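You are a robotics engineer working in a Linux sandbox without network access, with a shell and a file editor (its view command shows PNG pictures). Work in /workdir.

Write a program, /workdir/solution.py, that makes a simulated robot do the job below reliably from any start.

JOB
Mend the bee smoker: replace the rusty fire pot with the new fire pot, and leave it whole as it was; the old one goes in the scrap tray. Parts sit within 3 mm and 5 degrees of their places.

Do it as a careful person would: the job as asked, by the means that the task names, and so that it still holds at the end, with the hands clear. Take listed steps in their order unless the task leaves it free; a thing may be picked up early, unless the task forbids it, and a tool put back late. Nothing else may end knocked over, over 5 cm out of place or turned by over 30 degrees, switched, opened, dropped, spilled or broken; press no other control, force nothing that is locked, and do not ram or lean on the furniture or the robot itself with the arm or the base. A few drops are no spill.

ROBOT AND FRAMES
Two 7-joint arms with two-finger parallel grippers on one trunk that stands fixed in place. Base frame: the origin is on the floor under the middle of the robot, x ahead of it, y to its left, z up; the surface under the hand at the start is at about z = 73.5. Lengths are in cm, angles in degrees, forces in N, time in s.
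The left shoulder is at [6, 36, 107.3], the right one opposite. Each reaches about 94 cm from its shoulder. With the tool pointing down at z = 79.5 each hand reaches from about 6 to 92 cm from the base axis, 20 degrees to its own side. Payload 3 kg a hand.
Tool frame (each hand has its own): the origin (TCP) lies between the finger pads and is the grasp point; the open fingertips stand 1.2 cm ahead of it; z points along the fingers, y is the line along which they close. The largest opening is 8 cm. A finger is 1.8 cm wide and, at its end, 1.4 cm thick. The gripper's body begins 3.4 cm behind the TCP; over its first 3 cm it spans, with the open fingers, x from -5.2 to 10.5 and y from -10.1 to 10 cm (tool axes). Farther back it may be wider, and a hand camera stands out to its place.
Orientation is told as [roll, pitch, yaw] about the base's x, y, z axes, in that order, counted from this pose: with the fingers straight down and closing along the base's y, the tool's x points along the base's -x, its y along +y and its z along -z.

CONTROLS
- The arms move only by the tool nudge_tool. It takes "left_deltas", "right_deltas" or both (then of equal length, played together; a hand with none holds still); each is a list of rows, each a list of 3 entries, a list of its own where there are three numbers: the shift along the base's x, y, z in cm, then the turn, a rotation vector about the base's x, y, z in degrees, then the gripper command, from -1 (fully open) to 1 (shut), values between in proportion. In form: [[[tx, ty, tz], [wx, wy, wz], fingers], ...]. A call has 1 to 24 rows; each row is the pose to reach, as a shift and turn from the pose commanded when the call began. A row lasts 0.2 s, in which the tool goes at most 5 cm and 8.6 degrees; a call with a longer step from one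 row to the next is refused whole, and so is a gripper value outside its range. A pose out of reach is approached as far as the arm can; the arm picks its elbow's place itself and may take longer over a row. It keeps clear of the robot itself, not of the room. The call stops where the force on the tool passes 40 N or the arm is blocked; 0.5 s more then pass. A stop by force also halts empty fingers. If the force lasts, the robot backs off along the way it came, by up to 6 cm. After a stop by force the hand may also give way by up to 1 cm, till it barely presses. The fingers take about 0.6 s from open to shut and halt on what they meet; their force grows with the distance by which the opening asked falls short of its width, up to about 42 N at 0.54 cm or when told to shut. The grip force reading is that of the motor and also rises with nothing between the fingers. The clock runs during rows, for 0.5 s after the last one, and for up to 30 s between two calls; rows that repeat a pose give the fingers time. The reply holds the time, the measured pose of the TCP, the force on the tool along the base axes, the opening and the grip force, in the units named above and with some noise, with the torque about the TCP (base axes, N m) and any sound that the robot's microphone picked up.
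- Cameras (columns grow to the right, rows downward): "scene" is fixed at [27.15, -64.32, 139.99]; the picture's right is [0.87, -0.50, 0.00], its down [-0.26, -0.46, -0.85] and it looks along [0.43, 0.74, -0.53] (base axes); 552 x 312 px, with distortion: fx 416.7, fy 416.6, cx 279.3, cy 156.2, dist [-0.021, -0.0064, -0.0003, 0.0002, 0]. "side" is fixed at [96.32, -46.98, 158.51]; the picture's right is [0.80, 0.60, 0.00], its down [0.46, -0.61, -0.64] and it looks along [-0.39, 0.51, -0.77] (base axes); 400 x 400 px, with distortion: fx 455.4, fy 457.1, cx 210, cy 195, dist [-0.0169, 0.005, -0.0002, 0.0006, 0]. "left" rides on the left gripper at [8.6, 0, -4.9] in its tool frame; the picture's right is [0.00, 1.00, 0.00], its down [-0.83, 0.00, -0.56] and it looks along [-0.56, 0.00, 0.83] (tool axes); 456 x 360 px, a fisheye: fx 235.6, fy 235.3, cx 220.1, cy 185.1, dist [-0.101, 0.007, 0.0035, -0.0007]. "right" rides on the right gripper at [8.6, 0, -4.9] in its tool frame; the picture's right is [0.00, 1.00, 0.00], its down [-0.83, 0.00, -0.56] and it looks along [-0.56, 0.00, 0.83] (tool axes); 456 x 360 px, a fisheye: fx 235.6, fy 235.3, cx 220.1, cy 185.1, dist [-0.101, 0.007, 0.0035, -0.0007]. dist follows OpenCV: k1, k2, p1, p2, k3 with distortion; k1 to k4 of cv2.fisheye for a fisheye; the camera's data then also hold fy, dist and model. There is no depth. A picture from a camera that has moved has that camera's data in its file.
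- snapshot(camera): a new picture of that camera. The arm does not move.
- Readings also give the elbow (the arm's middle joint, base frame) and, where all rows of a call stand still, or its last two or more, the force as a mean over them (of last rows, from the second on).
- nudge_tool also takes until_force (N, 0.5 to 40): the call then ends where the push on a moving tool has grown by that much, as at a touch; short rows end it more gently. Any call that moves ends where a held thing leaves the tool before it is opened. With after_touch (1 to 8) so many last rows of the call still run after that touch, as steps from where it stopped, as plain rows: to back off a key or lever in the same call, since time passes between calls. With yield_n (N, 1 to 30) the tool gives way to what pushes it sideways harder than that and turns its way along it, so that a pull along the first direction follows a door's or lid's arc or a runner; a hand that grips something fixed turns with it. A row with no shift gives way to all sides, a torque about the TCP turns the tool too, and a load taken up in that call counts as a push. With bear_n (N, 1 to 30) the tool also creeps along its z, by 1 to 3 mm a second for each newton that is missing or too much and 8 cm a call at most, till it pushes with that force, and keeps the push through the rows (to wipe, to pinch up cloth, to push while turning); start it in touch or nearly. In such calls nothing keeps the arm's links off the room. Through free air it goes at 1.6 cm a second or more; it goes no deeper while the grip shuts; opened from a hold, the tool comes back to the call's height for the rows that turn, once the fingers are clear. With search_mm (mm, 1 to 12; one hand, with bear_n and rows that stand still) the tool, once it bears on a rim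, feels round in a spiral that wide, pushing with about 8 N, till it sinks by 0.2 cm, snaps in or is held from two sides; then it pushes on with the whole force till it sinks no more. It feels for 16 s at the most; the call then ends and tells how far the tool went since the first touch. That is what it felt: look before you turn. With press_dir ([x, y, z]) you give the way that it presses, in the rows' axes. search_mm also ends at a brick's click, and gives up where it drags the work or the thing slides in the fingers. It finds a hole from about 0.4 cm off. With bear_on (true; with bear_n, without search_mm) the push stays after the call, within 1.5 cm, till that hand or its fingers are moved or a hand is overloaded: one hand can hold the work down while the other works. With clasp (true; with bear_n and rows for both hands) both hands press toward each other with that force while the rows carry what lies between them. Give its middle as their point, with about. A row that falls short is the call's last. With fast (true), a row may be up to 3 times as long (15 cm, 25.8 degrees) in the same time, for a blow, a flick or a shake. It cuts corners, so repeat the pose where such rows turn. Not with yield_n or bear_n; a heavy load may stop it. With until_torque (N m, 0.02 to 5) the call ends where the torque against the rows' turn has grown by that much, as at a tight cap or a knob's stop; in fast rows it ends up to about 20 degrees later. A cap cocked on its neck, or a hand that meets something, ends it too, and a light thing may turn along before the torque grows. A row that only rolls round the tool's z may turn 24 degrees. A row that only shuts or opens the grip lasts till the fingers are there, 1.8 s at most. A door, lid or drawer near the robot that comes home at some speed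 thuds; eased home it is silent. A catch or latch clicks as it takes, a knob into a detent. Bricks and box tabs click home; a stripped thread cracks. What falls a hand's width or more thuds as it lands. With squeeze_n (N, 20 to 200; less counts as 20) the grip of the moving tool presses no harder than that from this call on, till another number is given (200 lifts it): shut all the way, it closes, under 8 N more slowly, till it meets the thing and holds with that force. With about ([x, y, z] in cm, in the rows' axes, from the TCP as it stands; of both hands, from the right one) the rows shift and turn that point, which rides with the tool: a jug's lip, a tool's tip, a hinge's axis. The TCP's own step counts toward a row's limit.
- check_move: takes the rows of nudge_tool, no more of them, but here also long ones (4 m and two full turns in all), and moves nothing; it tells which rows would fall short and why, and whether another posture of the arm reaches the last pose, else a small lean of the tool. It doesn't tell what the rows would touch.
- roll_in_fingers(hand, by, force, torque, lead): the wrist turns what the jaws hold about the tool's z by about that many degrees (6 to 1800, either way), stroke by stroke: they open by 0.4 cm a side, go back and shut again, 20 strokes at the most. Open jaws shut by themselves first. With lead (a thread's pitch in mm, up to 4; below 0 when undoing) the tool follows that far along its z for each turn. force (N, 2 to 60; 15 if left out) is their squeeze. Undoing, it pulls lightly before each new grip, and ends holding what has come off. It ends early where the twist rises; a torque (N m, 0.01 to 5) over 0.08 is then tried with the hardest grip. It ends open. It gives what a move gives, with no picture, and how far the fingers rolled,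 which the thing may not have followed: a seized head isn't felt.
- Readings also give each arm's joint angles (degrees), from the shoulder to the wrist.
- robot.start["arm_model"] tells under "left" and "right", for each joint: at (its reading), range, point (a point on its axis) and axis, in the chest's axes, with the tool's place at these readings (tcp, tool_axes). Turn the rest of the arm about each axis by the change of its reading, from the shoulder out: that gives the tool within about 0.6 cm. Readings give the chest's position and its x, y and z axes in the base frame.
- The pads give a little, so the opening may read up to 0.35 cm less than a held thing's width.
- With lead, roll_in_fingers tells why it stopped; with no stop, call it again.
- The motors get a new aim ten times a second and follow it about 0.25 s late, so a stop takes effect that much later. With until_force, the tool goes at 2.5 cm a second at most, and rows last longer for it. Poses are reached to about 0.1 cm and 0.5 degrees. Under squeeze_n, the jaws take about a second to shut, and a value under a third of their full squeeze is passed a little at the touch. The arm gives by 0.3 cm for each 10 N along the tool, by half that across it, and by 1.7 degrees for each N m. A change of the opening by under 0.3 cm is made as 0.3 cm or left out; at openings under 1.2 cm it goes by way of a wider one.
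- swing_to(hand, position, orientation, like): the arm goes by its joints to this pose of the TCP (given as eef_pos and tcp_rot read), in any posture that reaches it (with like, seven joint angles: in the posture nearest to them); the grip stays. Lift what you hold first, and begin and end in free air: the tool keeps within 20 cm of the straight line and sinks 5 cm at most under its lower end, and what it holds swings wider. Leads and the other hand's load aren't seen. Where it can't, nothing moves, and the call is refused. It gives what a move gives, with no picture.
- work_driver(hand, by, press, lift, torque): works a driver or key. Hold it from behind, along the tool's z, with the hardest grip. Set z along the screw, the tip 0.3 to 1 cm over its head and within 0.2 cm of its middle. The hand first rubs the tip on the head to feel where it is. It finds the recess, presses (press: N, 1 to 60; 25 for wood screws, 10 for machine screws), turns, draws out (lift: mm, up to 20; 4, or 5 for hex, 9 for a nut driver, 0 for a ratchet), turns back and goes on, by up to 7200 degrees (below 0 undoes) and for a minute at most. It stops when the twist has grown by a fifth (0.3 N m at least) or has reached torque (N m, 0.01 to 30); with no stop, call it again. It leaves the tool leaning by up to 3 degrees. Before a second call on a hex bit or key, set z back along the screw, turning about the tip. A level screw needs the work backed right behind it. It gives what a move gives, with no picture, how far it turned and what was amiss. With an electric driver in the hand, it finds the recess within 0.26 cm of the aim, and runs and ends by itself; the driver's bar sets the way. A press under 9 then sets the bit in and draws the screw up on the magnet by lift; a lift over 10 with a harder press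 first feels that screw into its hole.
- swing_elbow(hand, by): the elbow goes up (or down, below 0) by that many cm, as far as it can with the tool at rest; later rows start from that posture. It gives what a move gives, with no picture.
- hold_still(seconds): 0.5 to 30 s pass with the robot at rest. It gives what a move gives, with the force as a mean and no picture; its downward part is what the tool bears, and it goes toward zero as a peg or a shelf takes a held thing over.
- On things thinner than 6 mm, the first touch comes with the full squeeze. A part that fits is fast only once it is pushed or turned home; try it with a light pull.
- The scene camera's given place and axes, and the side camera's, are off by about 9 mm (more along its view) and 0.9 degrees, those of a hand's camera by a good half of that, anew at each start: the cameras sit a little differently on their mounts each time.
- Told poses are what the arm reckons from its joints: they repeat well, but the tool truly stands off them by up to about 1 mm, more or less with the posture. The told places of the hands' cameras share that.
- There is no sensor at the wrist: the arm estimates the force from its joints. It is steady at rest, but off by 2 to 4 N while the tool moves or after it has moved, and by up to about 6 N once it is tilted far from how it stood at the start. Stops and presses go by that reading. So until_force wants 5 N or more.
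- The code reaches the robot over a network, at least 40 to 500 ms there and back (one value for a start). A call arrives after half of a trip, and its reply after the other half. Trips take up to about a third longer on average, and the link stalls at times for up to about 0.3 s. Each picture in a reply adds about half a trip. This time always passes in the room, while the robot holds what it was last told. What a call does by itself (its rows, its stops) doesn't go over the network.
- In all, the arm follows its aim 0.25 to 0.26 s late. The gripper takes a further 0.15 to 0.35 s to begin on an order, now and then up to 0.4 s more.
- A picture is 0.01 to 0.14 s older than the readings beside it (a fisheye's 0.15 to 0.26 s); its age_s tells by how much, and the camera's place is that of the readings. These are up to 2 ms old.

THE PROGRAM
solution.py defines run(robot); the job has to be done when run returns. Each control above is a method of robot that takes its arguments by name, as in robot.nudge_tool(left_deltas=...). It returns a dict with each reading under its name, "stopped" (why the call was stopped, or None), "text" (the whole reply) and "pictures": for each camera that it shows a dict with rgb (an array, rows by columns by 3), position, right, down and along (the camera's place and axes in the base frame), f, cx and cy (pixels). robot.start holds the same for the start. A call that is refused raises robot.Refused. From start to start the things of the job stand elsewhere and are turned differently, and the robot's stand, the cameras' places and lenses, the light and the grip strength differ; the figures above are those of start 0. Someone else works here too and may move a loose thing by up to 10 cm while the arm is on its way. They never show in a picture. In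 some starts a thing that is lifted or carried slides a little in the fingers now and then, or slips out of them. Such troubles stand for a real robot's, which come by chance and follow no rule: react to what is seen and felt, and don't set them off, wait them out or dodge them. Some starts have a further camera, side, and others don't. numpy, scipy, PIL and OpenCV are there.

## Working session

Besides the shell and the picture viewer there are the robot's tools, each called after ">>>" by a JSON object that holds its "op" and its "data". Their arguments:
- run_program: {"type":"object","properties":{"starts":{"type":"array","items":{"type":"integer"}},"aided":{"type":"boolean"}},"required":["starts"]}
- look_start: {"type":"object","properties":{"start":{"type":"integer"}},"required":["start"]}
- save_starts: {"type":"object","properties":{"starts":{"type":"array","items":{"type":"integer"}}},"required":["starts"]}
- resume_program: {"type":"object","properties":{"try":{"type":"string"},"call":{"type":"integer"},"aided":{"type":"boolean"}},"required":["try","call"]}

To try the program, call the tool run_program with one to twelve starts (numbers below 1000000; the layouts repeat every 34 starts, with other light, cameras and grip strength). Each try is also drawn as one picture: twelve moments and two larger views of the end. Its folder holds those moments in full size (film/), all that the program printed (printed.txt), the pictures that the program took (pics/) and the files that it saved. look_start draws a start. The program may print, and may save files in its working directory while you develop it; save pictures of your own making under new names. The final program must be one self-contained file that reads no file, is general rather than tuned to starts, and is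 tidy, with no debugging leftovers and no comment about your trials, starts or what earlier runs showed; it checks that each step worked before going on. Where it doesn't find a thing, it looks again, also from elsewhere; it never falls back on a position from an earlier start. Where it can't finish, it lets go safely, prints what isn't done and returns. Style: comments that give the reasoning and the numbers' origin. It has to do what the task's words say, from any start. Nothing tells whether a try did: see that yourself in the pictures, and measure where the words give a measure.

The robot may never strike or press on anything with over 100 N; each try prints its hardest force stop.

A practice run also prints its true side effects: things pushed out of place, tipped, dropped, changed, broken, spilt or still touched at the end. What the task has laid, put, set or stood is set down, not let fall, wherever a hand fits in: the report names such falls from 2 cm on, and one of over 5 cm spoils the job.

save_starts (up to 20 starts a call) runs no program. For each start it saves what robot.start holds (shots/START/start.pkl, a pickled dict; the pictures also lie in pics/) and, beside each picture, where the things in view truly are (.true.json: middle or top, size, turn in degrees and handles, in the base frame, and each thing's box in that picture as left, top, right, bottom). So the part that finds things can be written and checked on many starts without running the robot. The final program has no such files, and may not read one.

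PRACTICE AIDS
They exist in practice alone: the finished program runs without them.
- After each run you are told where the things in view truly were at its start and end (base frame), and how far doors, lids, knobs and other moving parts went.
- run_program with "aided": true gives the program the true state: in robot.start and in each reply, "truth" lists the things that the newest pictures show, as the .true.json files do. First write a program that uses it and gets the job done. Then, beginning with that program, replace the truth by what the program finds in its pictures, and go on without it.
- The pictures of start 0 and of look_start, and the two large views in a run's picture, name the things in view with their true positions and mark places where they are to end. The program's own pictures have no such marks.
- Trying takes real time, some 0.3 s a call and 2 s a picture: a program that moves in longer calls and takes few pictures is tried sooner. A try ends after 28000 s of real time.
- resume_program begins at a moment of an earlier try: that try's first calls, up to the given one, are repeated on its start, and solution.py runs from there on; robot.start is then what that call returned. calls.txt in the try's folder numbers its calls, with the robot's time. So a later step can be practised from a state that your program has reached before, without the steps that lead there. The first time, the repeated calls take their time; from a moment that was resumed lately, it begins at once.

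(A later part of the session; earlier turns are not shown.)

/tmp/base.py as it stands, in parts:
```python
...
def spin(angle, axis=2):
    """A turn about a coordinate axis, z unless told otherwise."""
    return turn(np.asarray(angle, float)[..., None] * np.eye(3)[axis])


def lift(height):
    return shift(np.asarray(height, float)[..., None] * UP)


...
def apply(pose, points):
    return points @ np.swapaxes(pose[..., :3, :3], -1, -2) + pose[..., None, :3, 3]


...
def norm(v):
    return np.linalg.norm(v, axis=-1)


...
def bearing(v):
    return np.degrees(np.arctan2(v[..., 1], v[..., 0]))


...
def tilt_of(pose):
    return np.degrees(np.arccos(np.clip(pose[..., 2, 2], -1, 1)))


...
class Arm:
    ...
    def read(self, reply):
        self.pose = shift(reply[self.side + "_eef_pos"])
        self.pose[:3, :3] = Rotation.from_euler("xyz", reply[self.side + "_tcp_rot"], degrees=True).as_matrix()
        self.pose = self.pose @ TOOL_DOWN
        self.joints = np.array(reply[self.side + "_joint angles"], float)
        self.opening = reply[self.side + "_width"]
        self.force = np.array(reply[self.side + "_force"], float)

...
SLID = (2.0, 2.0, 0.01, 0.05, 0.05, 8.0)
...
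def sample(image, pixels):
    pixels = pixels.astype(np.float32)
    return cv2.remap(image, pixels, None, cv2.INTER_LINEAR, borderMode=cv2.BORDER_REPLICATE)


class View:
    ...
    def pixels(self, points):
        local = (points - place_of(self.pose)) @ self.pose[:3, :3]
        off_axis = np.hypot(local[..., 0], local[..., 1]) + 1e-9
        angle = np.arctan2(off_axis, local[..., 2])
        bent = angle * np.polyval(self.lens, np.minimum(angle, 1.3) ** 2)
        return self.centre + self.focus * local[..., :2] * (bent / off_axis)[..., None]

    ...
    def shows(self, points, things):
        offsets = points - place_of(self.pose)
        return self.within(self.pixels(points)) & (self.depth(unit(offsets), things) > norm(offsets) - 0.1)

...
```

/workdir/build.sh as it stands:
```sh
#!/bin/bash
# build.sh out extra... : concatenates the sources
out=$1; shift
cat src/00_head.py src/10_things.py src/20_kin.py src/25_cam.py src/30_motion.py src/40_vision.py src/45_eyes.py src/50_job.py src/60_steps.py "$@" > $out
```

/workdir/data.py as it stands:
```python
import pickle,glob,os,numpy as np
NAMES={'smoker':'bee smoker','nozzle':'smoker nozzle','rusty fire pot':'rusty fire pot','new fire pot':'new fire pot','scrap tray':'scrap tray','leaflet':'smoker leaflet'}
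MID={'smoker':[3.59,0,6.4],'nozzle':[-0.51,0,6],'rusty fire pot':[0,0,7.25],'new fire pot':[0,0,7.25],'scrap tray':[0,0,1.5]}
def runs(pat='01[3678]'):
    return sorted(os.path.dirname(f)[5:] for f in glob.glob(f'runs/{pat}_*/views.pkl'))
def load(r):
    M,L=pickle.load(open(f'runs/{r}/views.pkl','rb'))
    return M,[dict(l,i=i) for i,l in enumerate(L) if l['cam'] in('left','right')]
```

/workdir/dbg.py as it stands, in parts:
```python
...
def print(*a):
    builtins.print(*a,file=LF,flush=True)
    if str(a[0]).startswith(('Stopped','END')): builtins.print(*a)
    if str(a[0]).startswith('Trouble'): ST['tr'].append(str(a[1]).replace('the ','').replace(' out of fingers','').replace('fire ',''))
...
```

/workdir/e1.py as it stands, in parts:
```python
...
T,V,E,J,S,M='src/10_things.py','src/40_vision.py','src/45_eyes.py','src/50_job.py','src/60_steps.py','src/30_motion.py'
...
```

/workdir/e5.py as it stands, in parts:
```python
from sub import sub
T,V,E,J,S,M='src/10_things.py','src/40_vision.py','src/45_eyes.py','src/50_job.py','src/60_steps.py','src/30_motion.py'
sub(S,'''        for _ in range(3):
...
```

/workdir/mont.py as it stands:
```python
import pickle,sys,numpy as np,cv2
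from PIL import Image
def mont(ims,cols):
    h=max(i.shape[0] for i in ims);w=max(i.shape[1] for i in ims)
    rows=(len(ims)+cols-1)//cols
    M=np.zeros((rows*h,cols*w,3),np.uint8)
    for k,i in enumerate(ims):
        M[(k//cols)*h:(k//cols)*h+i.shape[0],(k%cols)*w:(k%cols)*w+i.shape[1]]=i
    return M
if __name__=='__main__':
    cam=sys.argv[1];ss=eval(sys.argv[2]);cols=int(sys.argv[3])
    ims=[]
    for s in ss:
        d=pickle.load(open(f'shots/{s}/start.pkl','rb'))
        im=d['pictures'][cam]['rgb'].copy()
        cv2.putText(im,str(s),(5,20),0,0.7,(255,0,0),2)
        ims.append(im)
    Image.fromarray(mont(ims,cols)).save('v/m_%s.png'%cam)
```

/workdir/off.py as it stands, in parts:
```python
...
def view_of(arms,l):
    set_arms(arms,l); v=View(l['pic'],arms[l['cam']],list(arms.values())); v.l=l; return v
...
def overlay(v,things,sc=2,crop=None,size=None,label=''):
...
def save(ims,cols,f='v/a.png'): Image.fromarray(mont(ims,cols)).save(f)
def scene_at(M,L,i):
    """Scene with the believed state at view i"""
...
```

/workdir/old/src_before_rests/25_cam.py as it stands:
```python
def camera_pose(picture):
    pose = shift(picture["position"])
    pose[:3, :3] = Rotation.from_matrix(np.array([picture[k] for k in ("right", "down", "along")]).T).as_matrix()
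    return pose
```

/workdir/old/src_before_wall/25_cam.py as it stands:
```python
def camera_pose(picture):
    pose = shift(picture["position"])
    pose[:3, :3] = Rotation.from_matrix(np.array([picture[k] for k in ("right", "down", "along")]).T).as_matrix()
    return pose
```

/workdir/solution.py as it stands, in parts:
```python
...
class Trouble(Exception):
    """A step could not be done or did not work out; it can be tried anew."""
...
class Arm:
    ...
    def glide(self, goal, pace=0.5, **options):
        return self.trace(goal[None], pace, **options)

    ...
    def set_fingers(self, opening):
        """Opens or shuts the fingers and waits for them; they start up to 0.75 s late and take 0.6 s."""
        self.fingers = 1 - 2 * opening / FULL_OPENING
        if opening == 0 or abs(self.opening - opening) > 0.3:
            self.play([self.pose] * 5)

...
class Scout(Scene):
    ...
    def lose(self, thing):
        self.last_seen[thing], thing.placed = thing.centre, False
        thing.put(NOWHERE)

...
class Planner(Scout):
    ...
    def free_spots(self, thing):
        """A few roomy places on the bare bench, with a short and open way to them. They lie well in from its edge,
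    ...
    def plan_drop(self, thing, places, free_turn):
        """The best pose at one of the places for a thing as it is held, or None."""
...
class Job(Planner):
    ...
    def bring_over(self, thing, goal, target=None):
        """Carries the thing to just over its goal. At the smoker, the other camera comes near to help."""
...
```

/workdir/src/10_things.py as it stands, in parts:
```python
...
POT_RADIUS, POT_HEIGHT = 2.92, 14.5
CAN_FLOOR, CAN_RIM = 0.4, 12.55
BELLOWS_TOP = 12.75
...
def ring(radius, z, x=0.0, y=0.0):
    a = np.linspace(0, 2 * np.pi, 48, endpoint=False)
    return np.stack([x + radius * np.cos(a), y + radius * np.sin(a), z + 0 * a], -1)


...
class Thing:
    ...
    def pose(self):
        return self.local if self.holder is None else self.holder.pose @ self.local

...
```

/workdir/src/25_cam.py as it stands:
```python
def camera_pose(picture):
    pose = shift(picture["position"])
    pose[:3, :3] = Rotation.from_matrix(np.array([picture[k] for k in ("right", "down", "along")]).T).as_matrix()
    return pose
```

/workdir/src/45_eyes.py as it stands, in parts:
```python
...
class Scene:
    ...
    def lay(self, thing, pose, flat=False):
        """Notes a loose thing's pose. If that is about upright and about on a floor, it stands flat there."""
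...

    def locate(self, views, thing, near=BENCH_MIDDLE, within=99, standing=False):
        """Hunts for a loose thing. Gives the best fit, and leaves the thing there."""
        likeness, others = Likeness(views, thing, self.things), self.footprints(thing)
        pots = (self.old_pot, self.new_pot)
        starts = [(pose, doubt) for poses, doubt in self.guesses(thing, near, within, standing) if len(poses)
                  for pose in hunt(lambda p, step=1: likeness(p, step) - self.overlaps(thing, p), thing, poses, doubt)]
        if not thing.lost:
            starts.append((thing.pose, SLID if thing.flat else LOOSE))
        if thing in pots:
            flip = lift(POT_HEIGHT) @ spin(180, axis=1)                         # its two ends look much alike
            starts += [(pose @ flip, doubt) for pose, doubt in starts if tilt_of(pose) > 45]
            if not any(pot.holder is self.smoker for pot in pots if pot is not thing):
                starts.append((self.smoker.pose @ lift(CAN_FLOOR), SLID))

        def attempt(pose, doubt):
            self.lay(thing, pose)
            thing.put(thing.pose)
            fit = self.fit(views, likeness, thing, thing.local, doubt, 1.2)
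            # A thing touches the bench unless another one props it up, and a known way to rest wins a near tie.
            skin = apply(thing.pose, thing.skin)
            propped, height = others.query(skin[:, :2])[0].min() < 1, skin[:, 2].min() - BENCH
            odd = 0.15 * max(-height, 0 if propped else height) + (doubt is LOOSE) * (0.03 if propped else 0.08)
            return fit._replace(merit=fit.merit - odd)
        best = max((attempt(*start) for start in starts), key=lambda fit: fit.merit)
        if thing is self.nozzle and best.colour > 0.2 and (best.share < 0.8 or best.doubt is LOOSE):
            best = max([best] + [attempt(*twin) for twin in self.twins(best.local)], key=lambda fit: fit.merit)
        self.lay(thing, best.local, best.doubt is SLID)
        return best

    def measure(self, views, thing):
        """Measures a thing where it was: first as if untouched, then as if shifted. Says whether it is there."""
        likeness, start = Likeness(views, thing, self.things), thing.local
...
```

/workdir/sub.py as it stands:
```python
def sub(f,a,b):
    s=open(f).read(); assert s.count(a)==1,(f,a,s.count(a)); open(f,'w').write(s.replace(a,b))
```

```bash
cd /workdir && for s in 105 117; do echo == $s; cut -c1-170 runs/034_start$s/log.txt | head -90; done; for s in 102 107 119; do echo == $s; grep -v "^      locate" runs/034_start$s/log.txt | cut -c1-150 | head -70; done
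```

```text
== 105
survey  [call 0 t 0 view 2]
take_nozzle_off  [call 20 t 55 view 10]
      call 34 t 105.7  ['heard: pop']
park nozzle [call 38 t 111 view 16]
scrap_old_pot  [call 50 t 137 view 20]
   pick rusty fire pot right (0, 5.84)
Trouble: test drop
regroup  [call 68 t 182 view 24]
find rusty fire pot [call 71 t 189 view 24]
      locate rusty fire pot 1.20 share 0.92 col 0.81 n 130 [ 52.1 -20.2  76.4] 90
      locate rusty fire pot 1.23 share 0.94 col 0.77 n 178 [ 52.1 -20.1  76.4] 90
   found rusty fire pot [ 52.14 -20.1   76.41] tilt 90
scrap_old_pot  [call 80 t 204 view 30]
   pick rusty fire pot left (75, 5.84)
      OFF look view 35 rusty fire pot held [-0.02 -0.01  0.12] yaw 0 tilt 179 believed 0.5
      locate rusty fire pot 0.49 share 0.49 col 0.20 n 250 [62.6  5.9 81.2] 0
Trouble: the rusty fire pot is not where it was
regroup  [call 102 t 254 view 38]
find rusty fire pot [call 104 t 263 view 38]
      locate rusty fire pot 0.78 share 0.75 col 0.36 n 142 [62.6  5.9 81.2] 0
      locate rusty fire pot 0.75 share 0.78 col 0.19 n 230 [62.6  5.9 81.2] 0
   found rusty fire pot [62.6   5.93 81.15] tilt 0
      OFF find view 41 rusty fire pot  [-0.   -0.03 -0.05] yaw 0 tilt 180 believed 0.0
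      OFF look view 43 rusty fire pot  [-0.03 -0.09 -0.05] yaw 0 tilt 180 believed 0.0
scrap_old_pot  [call 112 t 276 view 44]
   pick rusty fire pot left (0, 5.84)
      OFF look view 45 rusty fire pot  [-0.02 -0.07 -0.05] yaw 0 tilt 180 believed 0.0
      OFF look view 47 rusty fire pot held [ 0.   -0.04 -0.01] yaw 0 tilt 180 believed 0.1
      OFF look view 49 rusty fire pot  [-0.01 -0.03 -0.05] yaw 0 tilt 180 believed 0.0
fit_new_pot  [call 129 t 309 view 50]
   pick new fire pot right (0, 5.84)
Trouble: test drop
regroup  [call 145 t 346 view 54]
find new fire pot [call 147 t 352 view 54]
      locate new fire pot 1.10 share 0.87 col 0.70 n 119 [ 35.8 -13.6  76.4] 90
      locate new fire pot 1.11 share 0.77 col 0.84 n 181 [ 35.7 -13.5  76.4] 90
   found new fire pot [ 35.68 -13.46  76.41] tilt 90
      locate leaflet 0.72 share 0.60 col 0.35 n 189 [100.4  -6.9  86.8] 0
      OFF look view 59 rusty fire pot  [ 0.1  -0.03 -0.05] yaw 0 tilt 180 believed 0.0
fit_new_pot  [call 155 t 364 view 60]
park new fire pot [call 155 t 364 view 60]
   pick new fire pot right (35, 5.84)
      OFF look view 63 new fire pot held [-0.    0.02 -0.02] yaw 0 tilt 91 believed 89.1
      OFF look view 65 new fire pot held [0.02 0.   0.04] yaw 0 tilt 180 believed 0.2
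      locate new fire pot 0.21 share 0.59 col -0.68 n 304 [ 53.9 -18.   80.8] 0
Trouble: the new fire pot is not where it was
regroup  [call 173 t 405 view 68]
find new fire pot [call 175 t 411 view 68]
      locate new fire pot 0.54 share 0.29 col 0.72 n 35 [120.4  43.6  76.4] 90
      locate new fire pot 0.40 share 0.26 col 0.37 n 125 [61.6  3.6 81.2] 0
      locate new fire pot 0.60 share 0.31 col 0.72 n 84 [121.5  35.3  76.4] 90
      locate new fire pot 0.40 share 0.25 col 0.33 n 208 [54.2 -4.9 80.8] 0
      locate new fire pot 0.87 share 0.56 col 0.78 n 197 [91.4  9.3 79.5] 63
      locate new fire pot 0.64 share 0.49 col 0.45 n 102 [90.7  4.7 76.4] 90
      locate new fire pot 0.63 share 0.47 col 0.50 n 90 [122.7 -40.6  76.4] 90
      locate new fire pot 0.41 share 0.20 col 0.44 n 244 [50.3 11.6 80.8] 0
      locate new fire pot 0.55 share 0.30 col 0.59 n 139 [124.1  49.   76.4] 90
      locate new fire pot 0.65 share 0.42 col 0.67 n 95 [90.1 -7.1 79.4] 91
      locate new fire pot 0.57 share 0.45 col 0.38 n 112 [119.3  53.1  76.4] 90
      locate new fire pot 0.70 share 0.54 col 0.49 n 156 [89.   5.9 78.6] 92
regroup  [call 205 t 524 view 82]
Stopped: the new fire pot is nowhere on the bench. Not done: new fire pot into the can, nozzle back on.
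END nozzle [ 26.28  10.66 -11.5 ] yaw -19.0 tilt 0 cpu 133 ['test drop', 'rusty pot is not where it was', 'test drop', 'new pot is not where it was']
== 117
survey  [call 0 t 0 view 2]
take_nozzle_off  [call 18 t 41 view 10]
      call 33 t 86.3  ['heard: pop']
park nozzle [call 37 t 91 view 16]
scrap_old_pot  [call 51 t 118 view 20]
   pick rusty fire pot right (0, 5.84)
Trouble: test drop
regroup  [call 67 t 158 view 24]
find rusty fire pot [call 69 t 163 view 24]
      locate rusty fire pot 1.21 share 0.93 col 0.82 n 121 [ 52.2 -13.3  76.4] 90
      locate rusty fire pot 1.25 share 0.96 col 0.79 n 178 [ 52.3 -13.3  76.4] 90
   found rusty fire pot [ 52.29 -13.29  76.42] tilt 90
scrap_old_pot  [call 77 t 175 view 30]
   pick rusty fire pot left (75, 5.84)
      OFF look view 35 rusty fire pot held [ 2.55  2.3  -1.89] yaw 0 tilt 180 believed 63.0
      call 93 t 218.0 stopped in row 14 (left hand): the arm was blocked (hand on something outside); the comman []
Trouble: the left hand was stopped on its way
regroup  [call 93 t 218 view 36]
      locate leaflet 0.68 share 0.45 col 0.51 n 308 [108.4  -5.2  86.8] 0
      OFF look view 37 rusty fire pot held [0.19 0.11 0.23] yaw 0 tilt 140 believed 39.0
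scrap_old_pot  [call 96 t 220 view 38]
      OFF look view 39 rusty fire pot held [ 3.14  1.52 -1.87] yaw 0 tilt 179 believed 63.4
      call 101 t 239.0 stopped in row 14 (left hand): the arm was blocked (hand on something outside); the comman []
Trouble: the left hand was stopped on its way
regroup  [call 101 t 239 view 40]
      locate leaflet 0.77 share 0.51 col 0.56 n 361 [108.2  -5.4  86.8] 0
      locate nozzle 0.60 share 0.71 col 0.27 n 38 [80.2 29.7 79.5] 0
      OFF look view 41 nozzle  [0.64 0.72 0.  ] yaw -92.6 tilt 0 believed 0.0
      OFF look view 41 rusty fire pot held [5.   2.53 1.1 ] yaw 0 tilt 138 believed 17.4
scrap_old_pot  [call 104 t 240 view 42]
park rusty fire pot [call 104 t 240 view 42]
Trouble: no way to move the rusty fire pot
regroup  [call 104 t 240 view 42]
      locate leaflet 0.77 share 0.54 col 0.52 n 342 [108.2  -5.4  86.8] 0
      OFF look view 43 nozzle  [0.55 0.79 0.  ] yaw -92.6 tilt 0 believed 0.0
      OFF look view 43 rusty fire pot held [6.86 3.36 0.79] yaw 0 tilt 138 believed 37.6
scrap_old_pot  [call 107 t 247 view 44]
park rusty fire pot [call 107 t 247 view 44]
   lies 12
Trouble: no way to move the rusty fire pot
regroup  [call 107 t 247 view 44]
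      locate leaflet 0.77 share 0.52 col 0.57 n 340 [108.3  -5.4  86.8] 0
      OFF look view 45 nozzle  [0.49 0.82 0.  ] yaw -92.7 tilt 0 believed 0.0
      OFF look view 45 rusty fire pot held [6.89 3.29 0.74] yaw 0 tilt 138 believed 37.7
scrap_old_pot  [call 110 t 279 view 46]
park rusty fire pot [call 110 t 279 view 46]
   lies 12
Trouble: no way to move the rusty fire pot
regroup  [call 110 t 279 view 46]
      locate leaflet 0.77 share 0.52 col 0.56 n 335 [108.3  -5.4  86.8] 0
      OFF look view 47 nozzle  [0.48 0.83 0.  ] yaw -92.7 tilt 0 believed 0.0
      OFF look view 47 rusty fire pot held [6.87 3.38 0.74] yaw 0 tilt 139 believed 37.8
scrap_old_pot  [call 113 t 312 view 48]
park rusty fire pot [call 113 t 312 view 48]
   lies 12
Trouble: no way to move the rusty fire pot
regroup  [call 113 t 312 view 48]
      locate leaflet 0.75 share 0.53 col 0.50 n 329 [108.3  -5.4  86.8] 0
      OFF look view 49 nozzle  [0.47 0.84 0.  ] yaw -92.7 tilt 0 believed 0.0
      OFF look view 49 rusty fire pot held [6.91 3.32 0.76] yaw 0 tilt 139 believed 37.9
scrap_old_pot  [call 116 t 344 view 50]
park rusty fire pot [call 116 t 344 view 50]
   lies 12
Trouble: no way to move the rusty fire pot
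regroup  [call 116 t 344 view 50]
      locate leaflet 0.75 share 0.53 col 0.50 n 323 [108.4  -5.3  86.8] 0
      OFF look view 51 nozzle  [0.46 0.85 0.  ] yaw -92.7 tilt 0 believed 0.0
      OFF look view 51 rusty fire pot held [6.92 3.36 0.78] yaw 0 tilt 139 believed 38.1
scrap_old_pot  [call 119 t 376 view 52]
park rusty fire pot [call 119 t 376 view 52]
   lies 12
Trouble: no way to move the rusty fire pot
regroup  [call 119 t 376 view 52]
      locate leaflet 0.76 share 0.53 col 0.52 n 319 [108.4  -5.3  86.8] 0
      OFF look view 53 nozzle  [0.44 0.86 0.  ] yaw -92.8 tilt 0 believed 0.0
      OFF look view 53 rusty fire pot held [6.97 3.32 0.69] yaw 0 tilt 139 believed 38.2
scrap_old_pot  [call 122 t 408 view 54]
park rusty fire pot [call 122 t 408 view 54]
   lies 12
Trouble: no way to move the rusty fire pot
regroup  [call 122 t 408 view 54]
      locate leaflet 0.78 share 0.51 col 0.60 n 308 [108.3  -5.3  86.8] 0
      OFF look view 55 nozzle  [0.43 0.86 0.  ] yaw -92.8 tilt 0 believed 0.0
      OFF look view 55 rusty fire pot held [6.96 3.35 0.67] yaw 0 tilt 139 believed 38.3
scrap_old_pot  [call 125 t 440 view 56]
park rusty fire pot [call 125 t 440 view 56]
   lies 12
Trouble: no way to move the rusty fire pot
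regroup  [call 125 t 440 view 56]
      locate leaflet 0.75 share 0.50 col 0.55 n 299 [108.3  -5.4  86.8] 0
== 102
survey  [call 0 t 0 view 2]
take_nozzle_off  [call 18 t 40 view 10]
      OFF look view 11 smoker  [ 0.13 -0.23  0.  ] yaw 0.4 tilt 0 believed 0.0
      call 32 t 79.3  ['heard: pop']
      call 36 t 88.1 stopped in row 5 (left hand): the held thing left the tool; the commanded pose is now the  []
Trouble: the nozzle slipped out of the fingers
regroup  [call 36 t 88 view 16]
   shut 0.0
   shut 0.0
find nozzle [call 42 t 104 view 16]
   found nozzle [ 75.16 -16.01  91.3 ] tilt 16
park nozzle [call 50 t 120 view 22]
   pick nozzle right (12, 2.28)
scrap_old_pot  [call 67 t 155 view 30]
   pick rusty fire pot right (12, 5.84)
      call 75 t 172.6 stopped in row 6 (right hand): the held thing left the tool; the commanded pose is now the []
Trouble: the rusty fire pot slipped out of the fingers
regroup  [call 75 t 173 view 32]
find rusty fire pot [call 78 t 180 view 32]
   found rusty fire pot [ 74.45 -14.12  81.15] tilt 0
scrap_old_pot  [call 86 t 192 view 38]
   pick rusty fire pot right (12, 5.84)
Trouble: test drop
regroup  [call 103 t 229 view 42]
find rusty fire pot [call 105 t 235 view 42]
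   found rusty fire pot [65.66 -1.43 80.88] tilt 37
scrap_old_pot  [call 117 t 264 view 50]
   pick rusty fire pot left (35, 5.84)
      OFF look view 53 rusty fire pot held [ 0.15 -0.16 -0.15] yaw 0 tilt 37 believed 37.2
fit_new_pot  [call 137 t 304 view 58]
   pick new fire pot right (0, 5.84)
Trouble: test drop
regroup  [call 153 t 338 view 62]
find new fire pot [call 155 t 344 view 62]
   found new fire pot [ 58.43 -19.1   76.41] tilt 90
fit_new_pot  [call 163 t 355 view 68]
park new fire pot [call 163 t 355 view 68]
   pick new fire pot left (90, 5.84)
      OFF look view 69 new fire pot  [-0.23  0.11 -0.01] yaw 0 tilt 90 believed 89.8
      OFF look view 75 new fire pot  [-0.05  0.24  0.05] yaw 0 tilt 0 believed 0.0
   pot off [ 57.15 -21.04] False
fit_new_pot  [call 185 t 401 view 76]
   pick new fire pot right (0, 5.84)
      call 196 t 429.2 stopped in row 5 (right hand): the held thing left the tool; the commanded pose is now the []
Trouble: the new fire pot slipped out of the fingers
regroup  [call 196 t 429 view 78]
   shut 0.0
find new fire pot [call 199 t 436 view 78]
   found new fire pot [ 60.24 -19.93  80.75] tilt 0
fit_new_pot  [call 207 t 448 view 84]
   pick new fire pot right (0, 5.84)
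   pot off [ 0.05 -0.11] True
put_nozzle_on  [call 228 t 492 view 90]
   pick nozzle right (0, 2.28)
      call 237 t 516.0 stopped in row 13 (right hand): the held thing left the tool; the commanded pose is now th ['heard: thud']
Trouble: the nozzle slipped out of the fingers
regroup  [call 237 t 516 view 92]
find nozzle [call 238 t 520 view 92]
   found nozzle [53.59 -1.93 76.47] tilt 112
      OFF look view 97 nozzle  [ 0.13 -0.24  0.04] yaw 0 tilt 112 believed 111.5
park nozzle [call 246 t 534 view 98]
   pick nozzle right (55, 2.28)
   lower 0.4
      OFF look view 103 nozzle held [ 0.    0.01 -0.18] yaw 2.1 tilt 2 believed 1.4
      OFF look view 105 nozzle  [ 0.1  -0.13 -0.  ] yaw 2.5 tilt 0 believed 0.0
put_nozzle_on  [call 268 t 580 view 106]
   pick nozzle right (0, 2.28)
      call 289 t 624.0 stopped in row 20 (right hand): the force on the tool changed by as much as was asked; the ['heard: snap']
      push 22 z 95.72 [0.4, 0.6, 1.3] True
   nozzle off [0.01 0.03 0.01] [-0.07 -0.25  0.84] True
== 107
survey  [call 0 t 0 view 2]
take_nozzle_off  [call 18 t 41 view 10]
      OFF look view 11 smoker  [0.14 0.25 0.01] yaw 0.3 tilt 0 believed 0.0
      call 32 t 85.1  ['heard: pop']
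      OFF look view 15 smoker  [0.2  0.17 0.01] yaw -0.4 tilt 0 believed 0.0
park nozzle [call 36 t 90 view 16]
scrap_old_pot  [call 46 t 110 view 20]
   pick rusty fire pot right (0, 5.84)
Trouble: test drop
regroup  [call 62 t 152 view 24]
find rusty fire pot [call 64 t 157 view 24]
   found rusty fire pot [ 58.21 -29.16  76.42] tilt 90
      OFF look view 29 new fire pot  [ 0.25 -0.01 -0.05] yaw 0 tilt 0 believed 0.0
scrap_old_pot  [call 72 t 169 view 30]
   pick rusty fire pot right (65, 5.84)
      call 79 t 186.4 stopped in row 7 (right hand): the held thing left the tool; the commanded pose is now the []
Trouble: the rusty fire pot slipped out of the fingers
regroup  [call 79 t 186 view 32]
find rusty fire pot [call 82 t 194 view 32]
   found rusty fire pot [ 57.88 -29.65  76.42] tilt 90
      OFF look view 37 new fire pot  [ 0.5   0.   -0.05] yaw 0 tilt 0 believed 0.0
scrap_old_pot  [call 90 t 206 view 38]
   pick rusty fire pot right (65, 5.84)
      OFF look view 41 rusty fire pot held [0.25 0.34 0.02] yaw 0 tilt 90 believed 87.9
      call 102 t 234.6 stopped in row 12 (right hand): the held thing left the tool; the commanded pose is now th ['heard: thud']
Trouble: the rusty fire pot slipped out of the fingers
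regroup  [call 102 t 235 view 42]
   shut 0.0
find rusty fire pot [call 106 t 243 view 42]
   found rusty fire pot [ 52.94 -31.5   76.43] tilt 90
      OFF look view 47 new fire pot  [ 0.45 -0.12 -0.05] yaw 0 tilt 0 believed 0.0
scrap_old_pot  [call 114 t 256 view 48]
   pick rusty fire pot right (65, 5.84)
fit_new_pot  [call 141 t 306 view 58]
   pick new fire pot right (0, 5.84)
Trouble: test drop
regroup  [call 156 t 340 view 62]
find new fire pot [call 158 t 344 view 62]
   found new fire pot [ 60.46 -40.26  76.42] tilt 90
fit_new_pot  [call 166 t 357 view 68]
park new fire pot [call 166 t 357 view 68]
   pick new fire pot right (65, 5.84)
      call 177 t 383.6 stopped in row 6 (right hand): the held thing left the tool; the commanded pose is now the []
Trouble: the new fire pot slipped out of the fingers
regroup  [call 177 t 384 view 72]
find new fire pot [call 180 t 393 view 72]
   found new fire pot [ 51.72 -27.53  80.75] tilt 0
fit_new_pot  [call 188 t 405 view 78]
   pick new fire pot right (0, 5.84)
      call 201 t 434.5 stopped in row 5 (right hand): the held thing left the tool; the commanded pose is now the ['heard: thud']
Trouble: the new fire pot slipped out of the fingers
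regroup  [call 201 t 434 view 82]
   shut 0.0
find new fire pot [call 206 t 448 view 82]
   found new fire pot [ 71.69 -14.71  81.15] tilt 0
fit_new_pot  [call 214 t 461 view 88]
   pick new fire pot right (0, 5.84)
      call 222 t 482.6 stopped in row 7 (right hand): the held thing left the tool; the commanded pose is now the ['heard: thud']
Trouble: the new fire pot slipped out of the fingers
regroup  [call 222 t 483 view 90]
find new fire pot [call 223 t 487 view 90]
   found new fire pot [ 71.64 -14.71  81.15] tilt 0
fit_new_pot  [call 231 t 500 view 96]
   pick new fire pot right (0, 5.84)
   pot off [-0.03  0.07] True
put_nozzle_on  [call 250 t 543 view 102]
   pick nozzle right (0, 2.28)
      push 22 z 96.14 [0.9, -0.3, -0.3] True
      call 269 t 588.4 stopped in row 17 (right hand): the force on the tool changed by as much as was asked; the ['heard: snap']
      push 36 z 95.74 [1.4, -2.0, 0.0] True
== 119
survey  [call 0 t 0 view 2]
take_nozzle_off  [call 17 t 42 view 10]
      call 31 t 87.3  ['heard: pop']
park nozzle [call 35 t 95 view 16]
scrap_old_pot  [call 44 t 115 view 20]
   pick rusty fire pot left (0, 5.84)
Trouble: test drop
regroup  [call 61 t 155 view 24]
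find rusty fire pot [call 63 t 162 view 24]
   found rusty fire pot [76.45 17.39 80.75] tilt 0
scrap_old_pot  [call 71 t 176 view 30]
   pick rusty fire pot left (0, 5.84)
fit_new_pot  [call 87 t 212 view 36]
   pick new fire pot left (0, 5.84)
      call 100 t 242.5 stopped in row 11 (left hand): the held thing left the tool; the commanded pose is now the []
Trouble: the new fire pot slipped out of the fingers
regroup  [call 100 t 242 view 40]
   shut 0.0
find new fire pot [call 104 t 255 view 40]
   found new fire pot [ 53.6  -25.53  80.75] tilt 0
fit_new_pot  [call 112 t 268 view 46]
   pick new fire pot left (0, 5.84)
   pot off [-0.01  0.12] True
put_nozzle_on  [call 132 t 322 view 52]
   pick nozzle left (0, 2.28)
      push 22 z 96.08 [-0.2, -2.6, 1.3] True
      call 151 t 374.1  ['heard: snap']
      push 36 z 95.66 [-7.2, 0.6, 32.4] False
   nozzle off [ 0.07  0.07 -0.04] [ 0.17 -0.03  0.44] True
Done: the rusty fire pot is in the scrap tray, the new one is in the can, and the nozzle is back on.
END nozzle [0.08 0.04 0.  ] yaw 1.0 tilt 0 cpu 74 ['test drop', 'new pot slipped']
```

```bash
cd /workdir && export OMP_NUM_THREADS=1 OPENBLAS_NUM_THREADS=1 && cat > k26.py <<'E'
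exec(open('off.py').read())
ims=[]
for r,name,idx in(('034_start105','rusty fire pot',(26,27,40,41)),('034_start105','new fire pot',(56,57,66,67)),('034_start117','rusty fire pot',(26,27,34,35)),('034_start102','new fire pot',(64,65,68,69))):
    M,L=load(r)
    for i in idx:
        S,arms=scene_at(M,L,i); v=view_of(arms,L[i]); tr=L[i]['truth'].get(name) or L[i-1]['truth'].get(name)
        ims.append(overlay(v,[],3,(np.array(tr['centre']),10),380))
save(ims,4)
E
python k26.py
```

```text
(no output)
```

View /workdir/v/a.png

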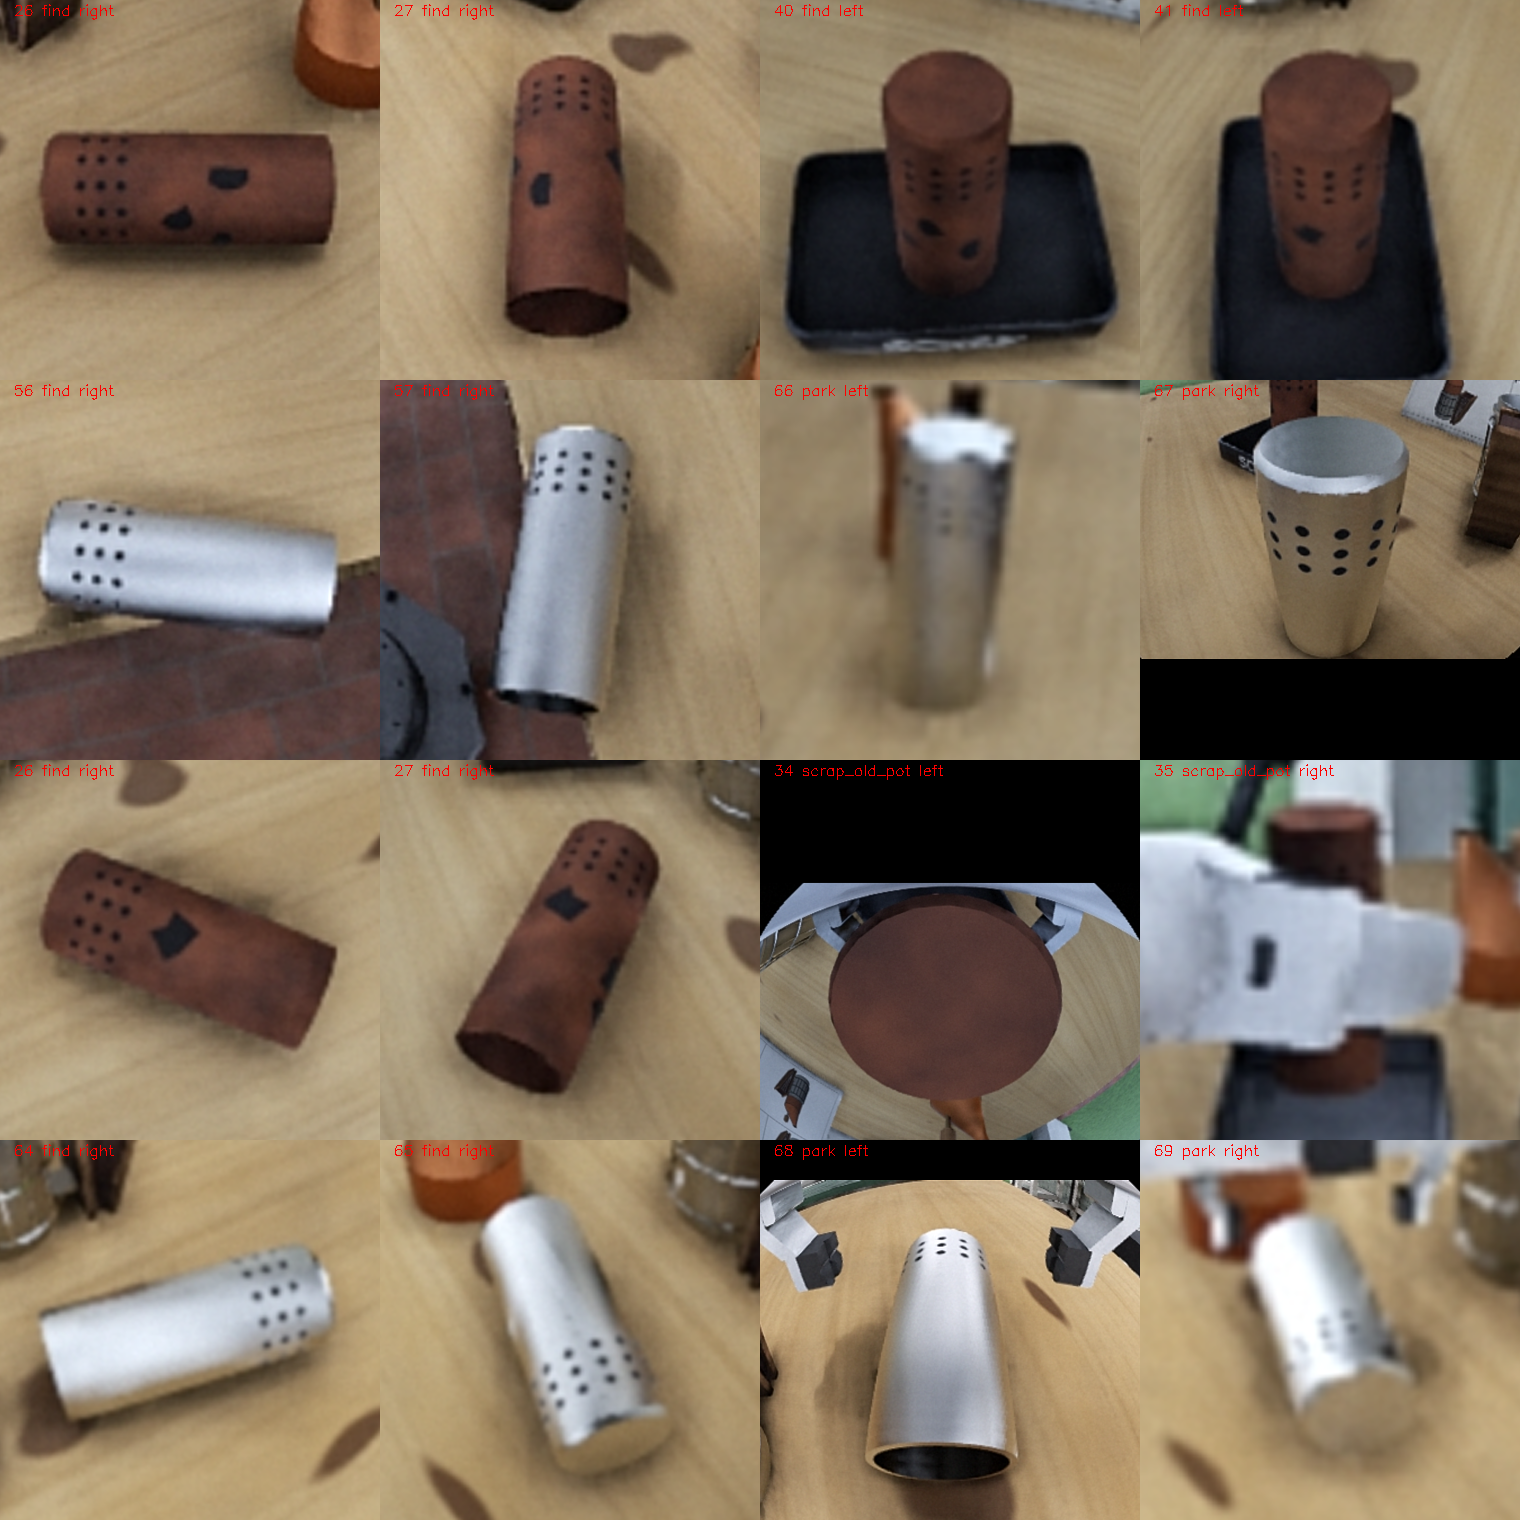

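```bash
cd /workdir && export OMP_NUM_THREADS=1 OPENBLAS_NUM_THREADS=1 && python - <<'E'
exec(open('sub.py').read())
sub('src/10_things.py','''CAN_FLOOR, CAN_RIM''','''AIR_HOLES = np.arange(1.95, 4.7, 0.45)        # heights of a pot's three rows of holes and of the metal round them
CAN_FLOOR, CAN_RIM''')
sub('src/45_eyes.py','''        if thing in pots:
            flip = lift(POT_HEIGHT) @ spin(180, axis=1)                         # its two ends look much alike
            starts += [(pose @ flip, doubt) for pose, doubt in starts if tilt_of(pose) > 45]
''','''        if thing in pots:
            starts += [(pose @ flip, doubt) for pose, doubt in starts if tilt_of(pose) > 45]
''')
sub('src/45_eyes.py','''        pots = (self.old_pot, self.new_pot)
''','''        pots, flip = (self.old_pot, self.new_pot), lift(POT_HEIGHT) @ spin(180, axis=1)
''')
sub('src/45_eyes.py','''        self.lay(thing, best.local, best.doubt is SLID)
        return best
''','''        self.lay(thing, best.local, best.doubt is SLID)
        if thing in pots and tilt_of(thing.pose) > 45:      # its two ends look much alike, but for the air holes
            thing.local = max(thing.local, thing.local @ flip, key=lambda pose: self.spottiness(views, pose))
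        return best
''')
sub('src/45_eyes.py','''    def locate(self, views''','''    def spottiness(self, views, pose):
        """How much light and dark alternate where a pot in this pose has its air holes."""
        wall = apply(pose, np.stack([ring(POT_RADIUS, z) for z in AIR_HOLES]))
        lines = np.concatenate([sample(view.shade, view.pixels(wall))[:, view.shows(wall.mean(0), self.things), 0]
                                for view in views], 1)
        return np.abs(np.diff(lines, 2, axis=0)).sum() / (lines.shape[1] + 3)

    def locate(self, views''')
E
cat > k29.py <<'E'
exec(open('off.py').read())
import re
flip=lift(POT_HEIGHT)@spin(180,axis=1); ims=[]
for r in runs('034'):
    log=open(f'runs/{r}/log.txt').read(); M,L=load(r)
    for name,i in re.findall(r'find (\w+ fire pot) \[call \d+ t \d+ view (\d+)\]',log):
        i=int(i); tr=L[i+2]['truth'].get(name)
        if not tr or not 45<tr['tilt']<135: continue
        S,arms=scene_at(M,L,i); t={t.name:t for t in S.things}[name]; V=[view_of(arms,l) for l in L[i:i+4]]; s=''
        for vs,a in((V[:2],()),(V[2:],(np.array(tr['centre']),20))):
            f=S.locate(vs,t,*a); s+=f' | {f.merit:.2f} err {norm(t.centre-tr["centre"]):.1f} axis {bearing(t.pose[:3,2]):.0f} {S.spottiness(vs,t.pose):.2f} vs {S.spottiness(vs,t.pose@flip):.2f}'
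        print(r,name,i,s,flush=True)
        for v in V[2:]:
            im=overlay(v,[t],3,(t.centre,10),250); ims.append(im)
save(ims,6)
E
python k29.py
```

```text
034_start102 new fire pot 62  | 0.90 err 0.2 axis 77 0.20 vs 0.06 | 1.00 err 0.1 axis 77 0.70 vs 0.10
034_start105 rusty fire pot 24  | 1.20 err 0.1 axis -121 0.30 vs 0.16 | 1.23 err 0.1 axis -121 0.67 vs 0.28
034_start105 new fire pot 54  | 1.10 err 0.2 axis -111 0.26 vs 0.18 | 1.10 err 0.1 axis -110 0.97 vs 0.21
034_start107 rusty fire pot 24  | 1.17 err 0.1 axis -121 0.42 vs 0.24 | 1.20 err 0.1 axis -121 0.68 vs 0.30
034_start107 rusty fire pot 32  | 1.19 err 0.1 axis -122 0.46 vs 0.18 | 1.19 err 0.1 axis -122 0.75 vs 0.24
034_start107 rusty fire pot 42  | 1.00 err 0.2 axis -104 0.45 vs 0.13 | 1.20 err 0.0 axis -104 0.73 vs 0.19
034_start107 new fire pot 62  | 1.05 err 0.3 axis -124 0.45 vs 0.04 | 1.18 err 0.1 axis -125 0.94 vs 0.10
034_start117 rusty fire pot 24  | 1.21 err 0.1 axis -136 0.27 vs 0.21 | 1.25 err 0.0 axis -136 0.65 vs 0.24
034_start121 rusty fire pot 22  | 1.14 err 0.2 axis -152 0.36 vs 0.29 | 1.21 err 0.1 axis -153 0.74 vs 0.49
034_start121 rusty fire pot 32  | 1.12 err 0.2 axis -154 0.47 vs 0.31 | 1.18 err 0.1 axis -154 0.71 vs 0.60
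```

View /workdir/v/a.png

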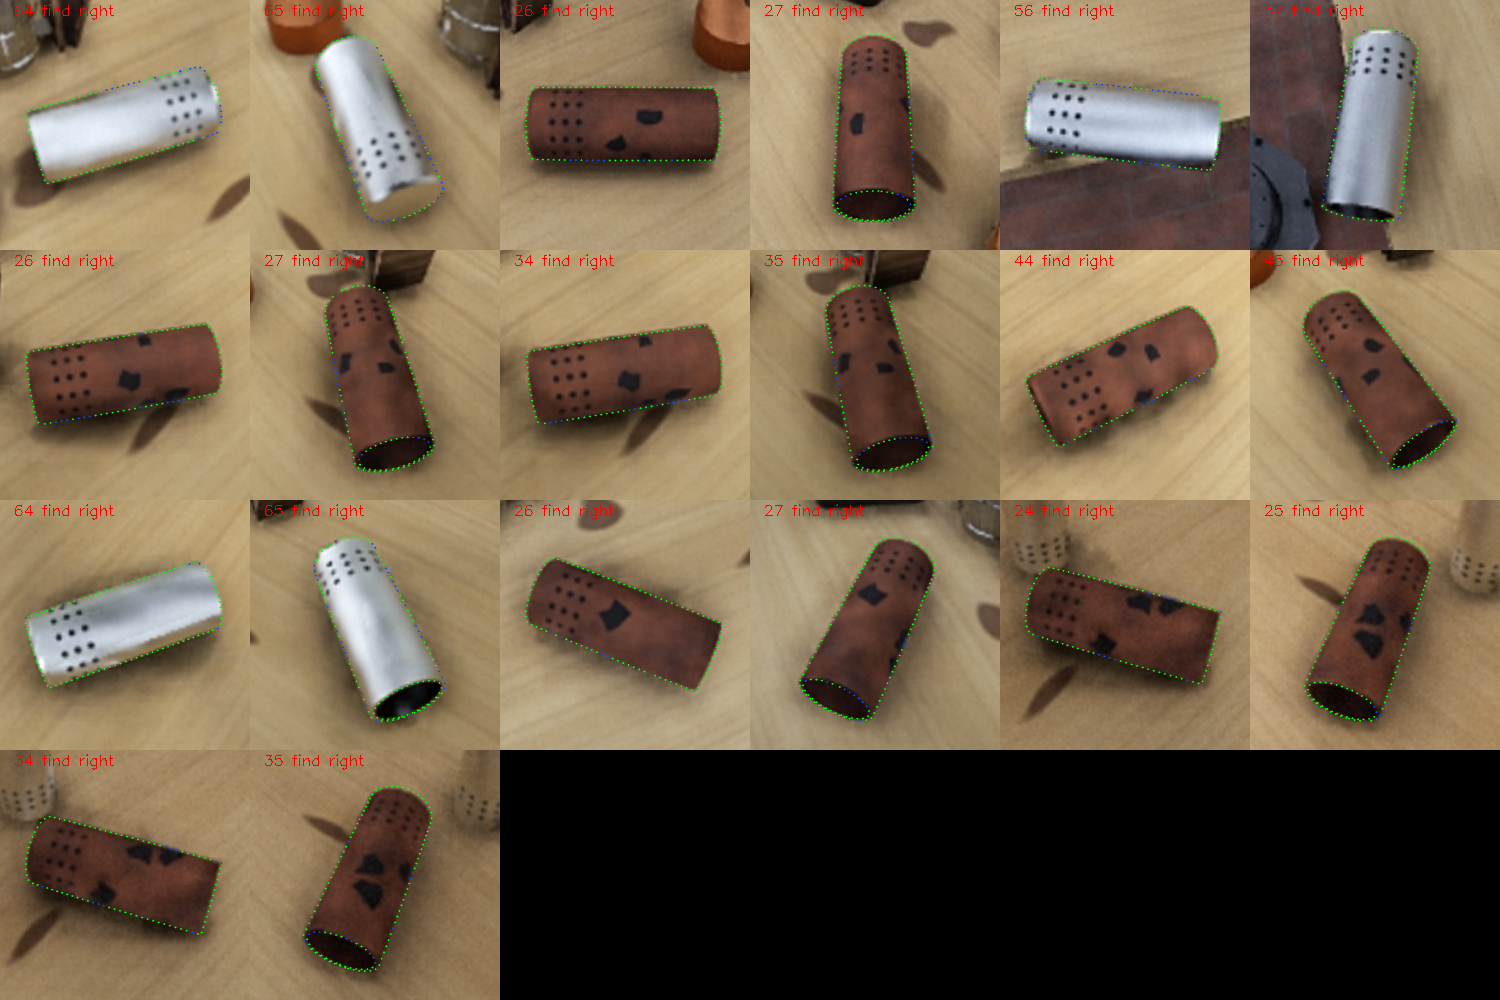

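```bash
cd /workdir && export OMP_NUM_THREADS=1 OPENBLAS_NUM_THREADS=1 && python - <<'E'
exec(open('sub.py').read())
sub('src/10_things.py','''AIR_HOLES = np.arange(1.95, 4.7, 0.45)        # heights of a pot's three rows of holes and of the metal round them
''','')
sub('src/45_eyes.py','''        """How much light and dark alternate where a pot in this pose has its air holes."""
        wall = apply(pose, np.stack([ring(POT_RADIUS, z) for z in AIR_HOLES]))
        lines = np.concatenate([sample(view.shade, view.pixels(wall))[:, view.shows(wall.mean(0), self.things), 0]
                                for view in views], 1)
        return np.abs(np.diff(lines, 2, axis=0)).sum() / (lines.shape[1] + 3)
''','''        """How strongly the views show a pot's air holes: three rows, 0.9 cm apart, from 2.4 cm over its foot."""
        heights = np.arange(1.95, 4.6, 0.9 / 4)
        wall, wave = apply(pose, np.stack([ring(POT_RADIUS, z) for z in heights])), np.exp(2j * np.pi * heights / 0.9)
        return sum(abs(wave @ sample(view.shade, view.pixels(wall))[..., 0] @ view.shows(wall.mean(0), self.things))
                   for view in views)
''')
E
python k29.py
```

```text
034_start102 new fire pot 62  | 0.90 err 0.2 axis 77 3.59 vs 2.03 | 1.00 err 0.1 axis 77 17.13 vs 1.89
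034_start105 rusty fire pot 24  | 1.20 err 0.1 axis -121 2.79 vs 2.18 | 1.23 err 0.1 axis -121 13.56 vs 1.71
034_start105 new fire pot 54  | 1.10 err 0.2 axis -111 4.32 vs 1.03 | 1.10 err 0.1 axis -110 22.48 vs 2.28
034_start107 rusty fire pot 24  | 1.17 err 0.1 axis -121 5.34 vs 2.04 | 1.20 err 0.1 axis -121 15.31 vs 3.47
034_start107 rusty fire pot 32  | 1.19 err 0.1 axis -122 7.17 vs 2.25 | 1.19 err 0.1 axis -122 16.88 vs 3.75
034_start107 rusty fire pot 42  | 1.00 err 0.2 axis -104 5.57 vs 2.01 | 1.20 err 0.0 axis -104 13.90 vs 1.40
034_start107 new fire pot 62  | 1.05 err 0.3 axis -124 7.56 vs 2.16 | 1.18 err 0.1 axis -125 22.06 vs 0.89
034_start117 rusty fire pot 24  | 1.21 err 0.1 axis -136 2.57 vs 0.76 | 1.25 err 0.0 axis -136 14.45 vs 2.59
034_start121 rusty fire pot 22  | 1.14 err 0.2 axis -152 7.64 vs 1.60 | 1.21 err 0.1 axis -153 16.36 vs 2.22
034_start121 rusty fire pot 32  | 1.12 err 0.2 axis -154 7.36 vs 2.01 | 1.18 err 0.1 axis -154 15.83 vs 1.93
```

```bash
cd /workdir && cat > test_pot.py <<'E'


# lays each pot over by hand once, to practise picking up a lying pot; the old one over the tray
_sd=Job.set_down
def sd(s,thing,goal,target=None):
    if thing is not s.nozzle and not ST.get(thing.name):
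        ST[thing.name]=1; arm=thing.holder
        s.bring_over(thing,goal if target is s.tray else s.plan_drop(thing,s.free_spots(thing),True)); arm.glide(lift(-1)@arm.pose)
        opts=[arm.pose@spin(a,axis=1) for a in(33,-33)]
        arm.glide(max(opts,key=lambda p:tilt_of(p)),0.4)
        s.lose(thing); arm.set_fingers(8); arm.glide(lift(8)@arm.pose)
        raise Trouble('test drop')
    return _sd(s,thing,goal,target)
Job.set_down=sd
E
./build.sh solution.py dbg.py test_pot.py; python -c "import ast;ast.parse(open('solution.py').read())"
```

```text
(no output)
```

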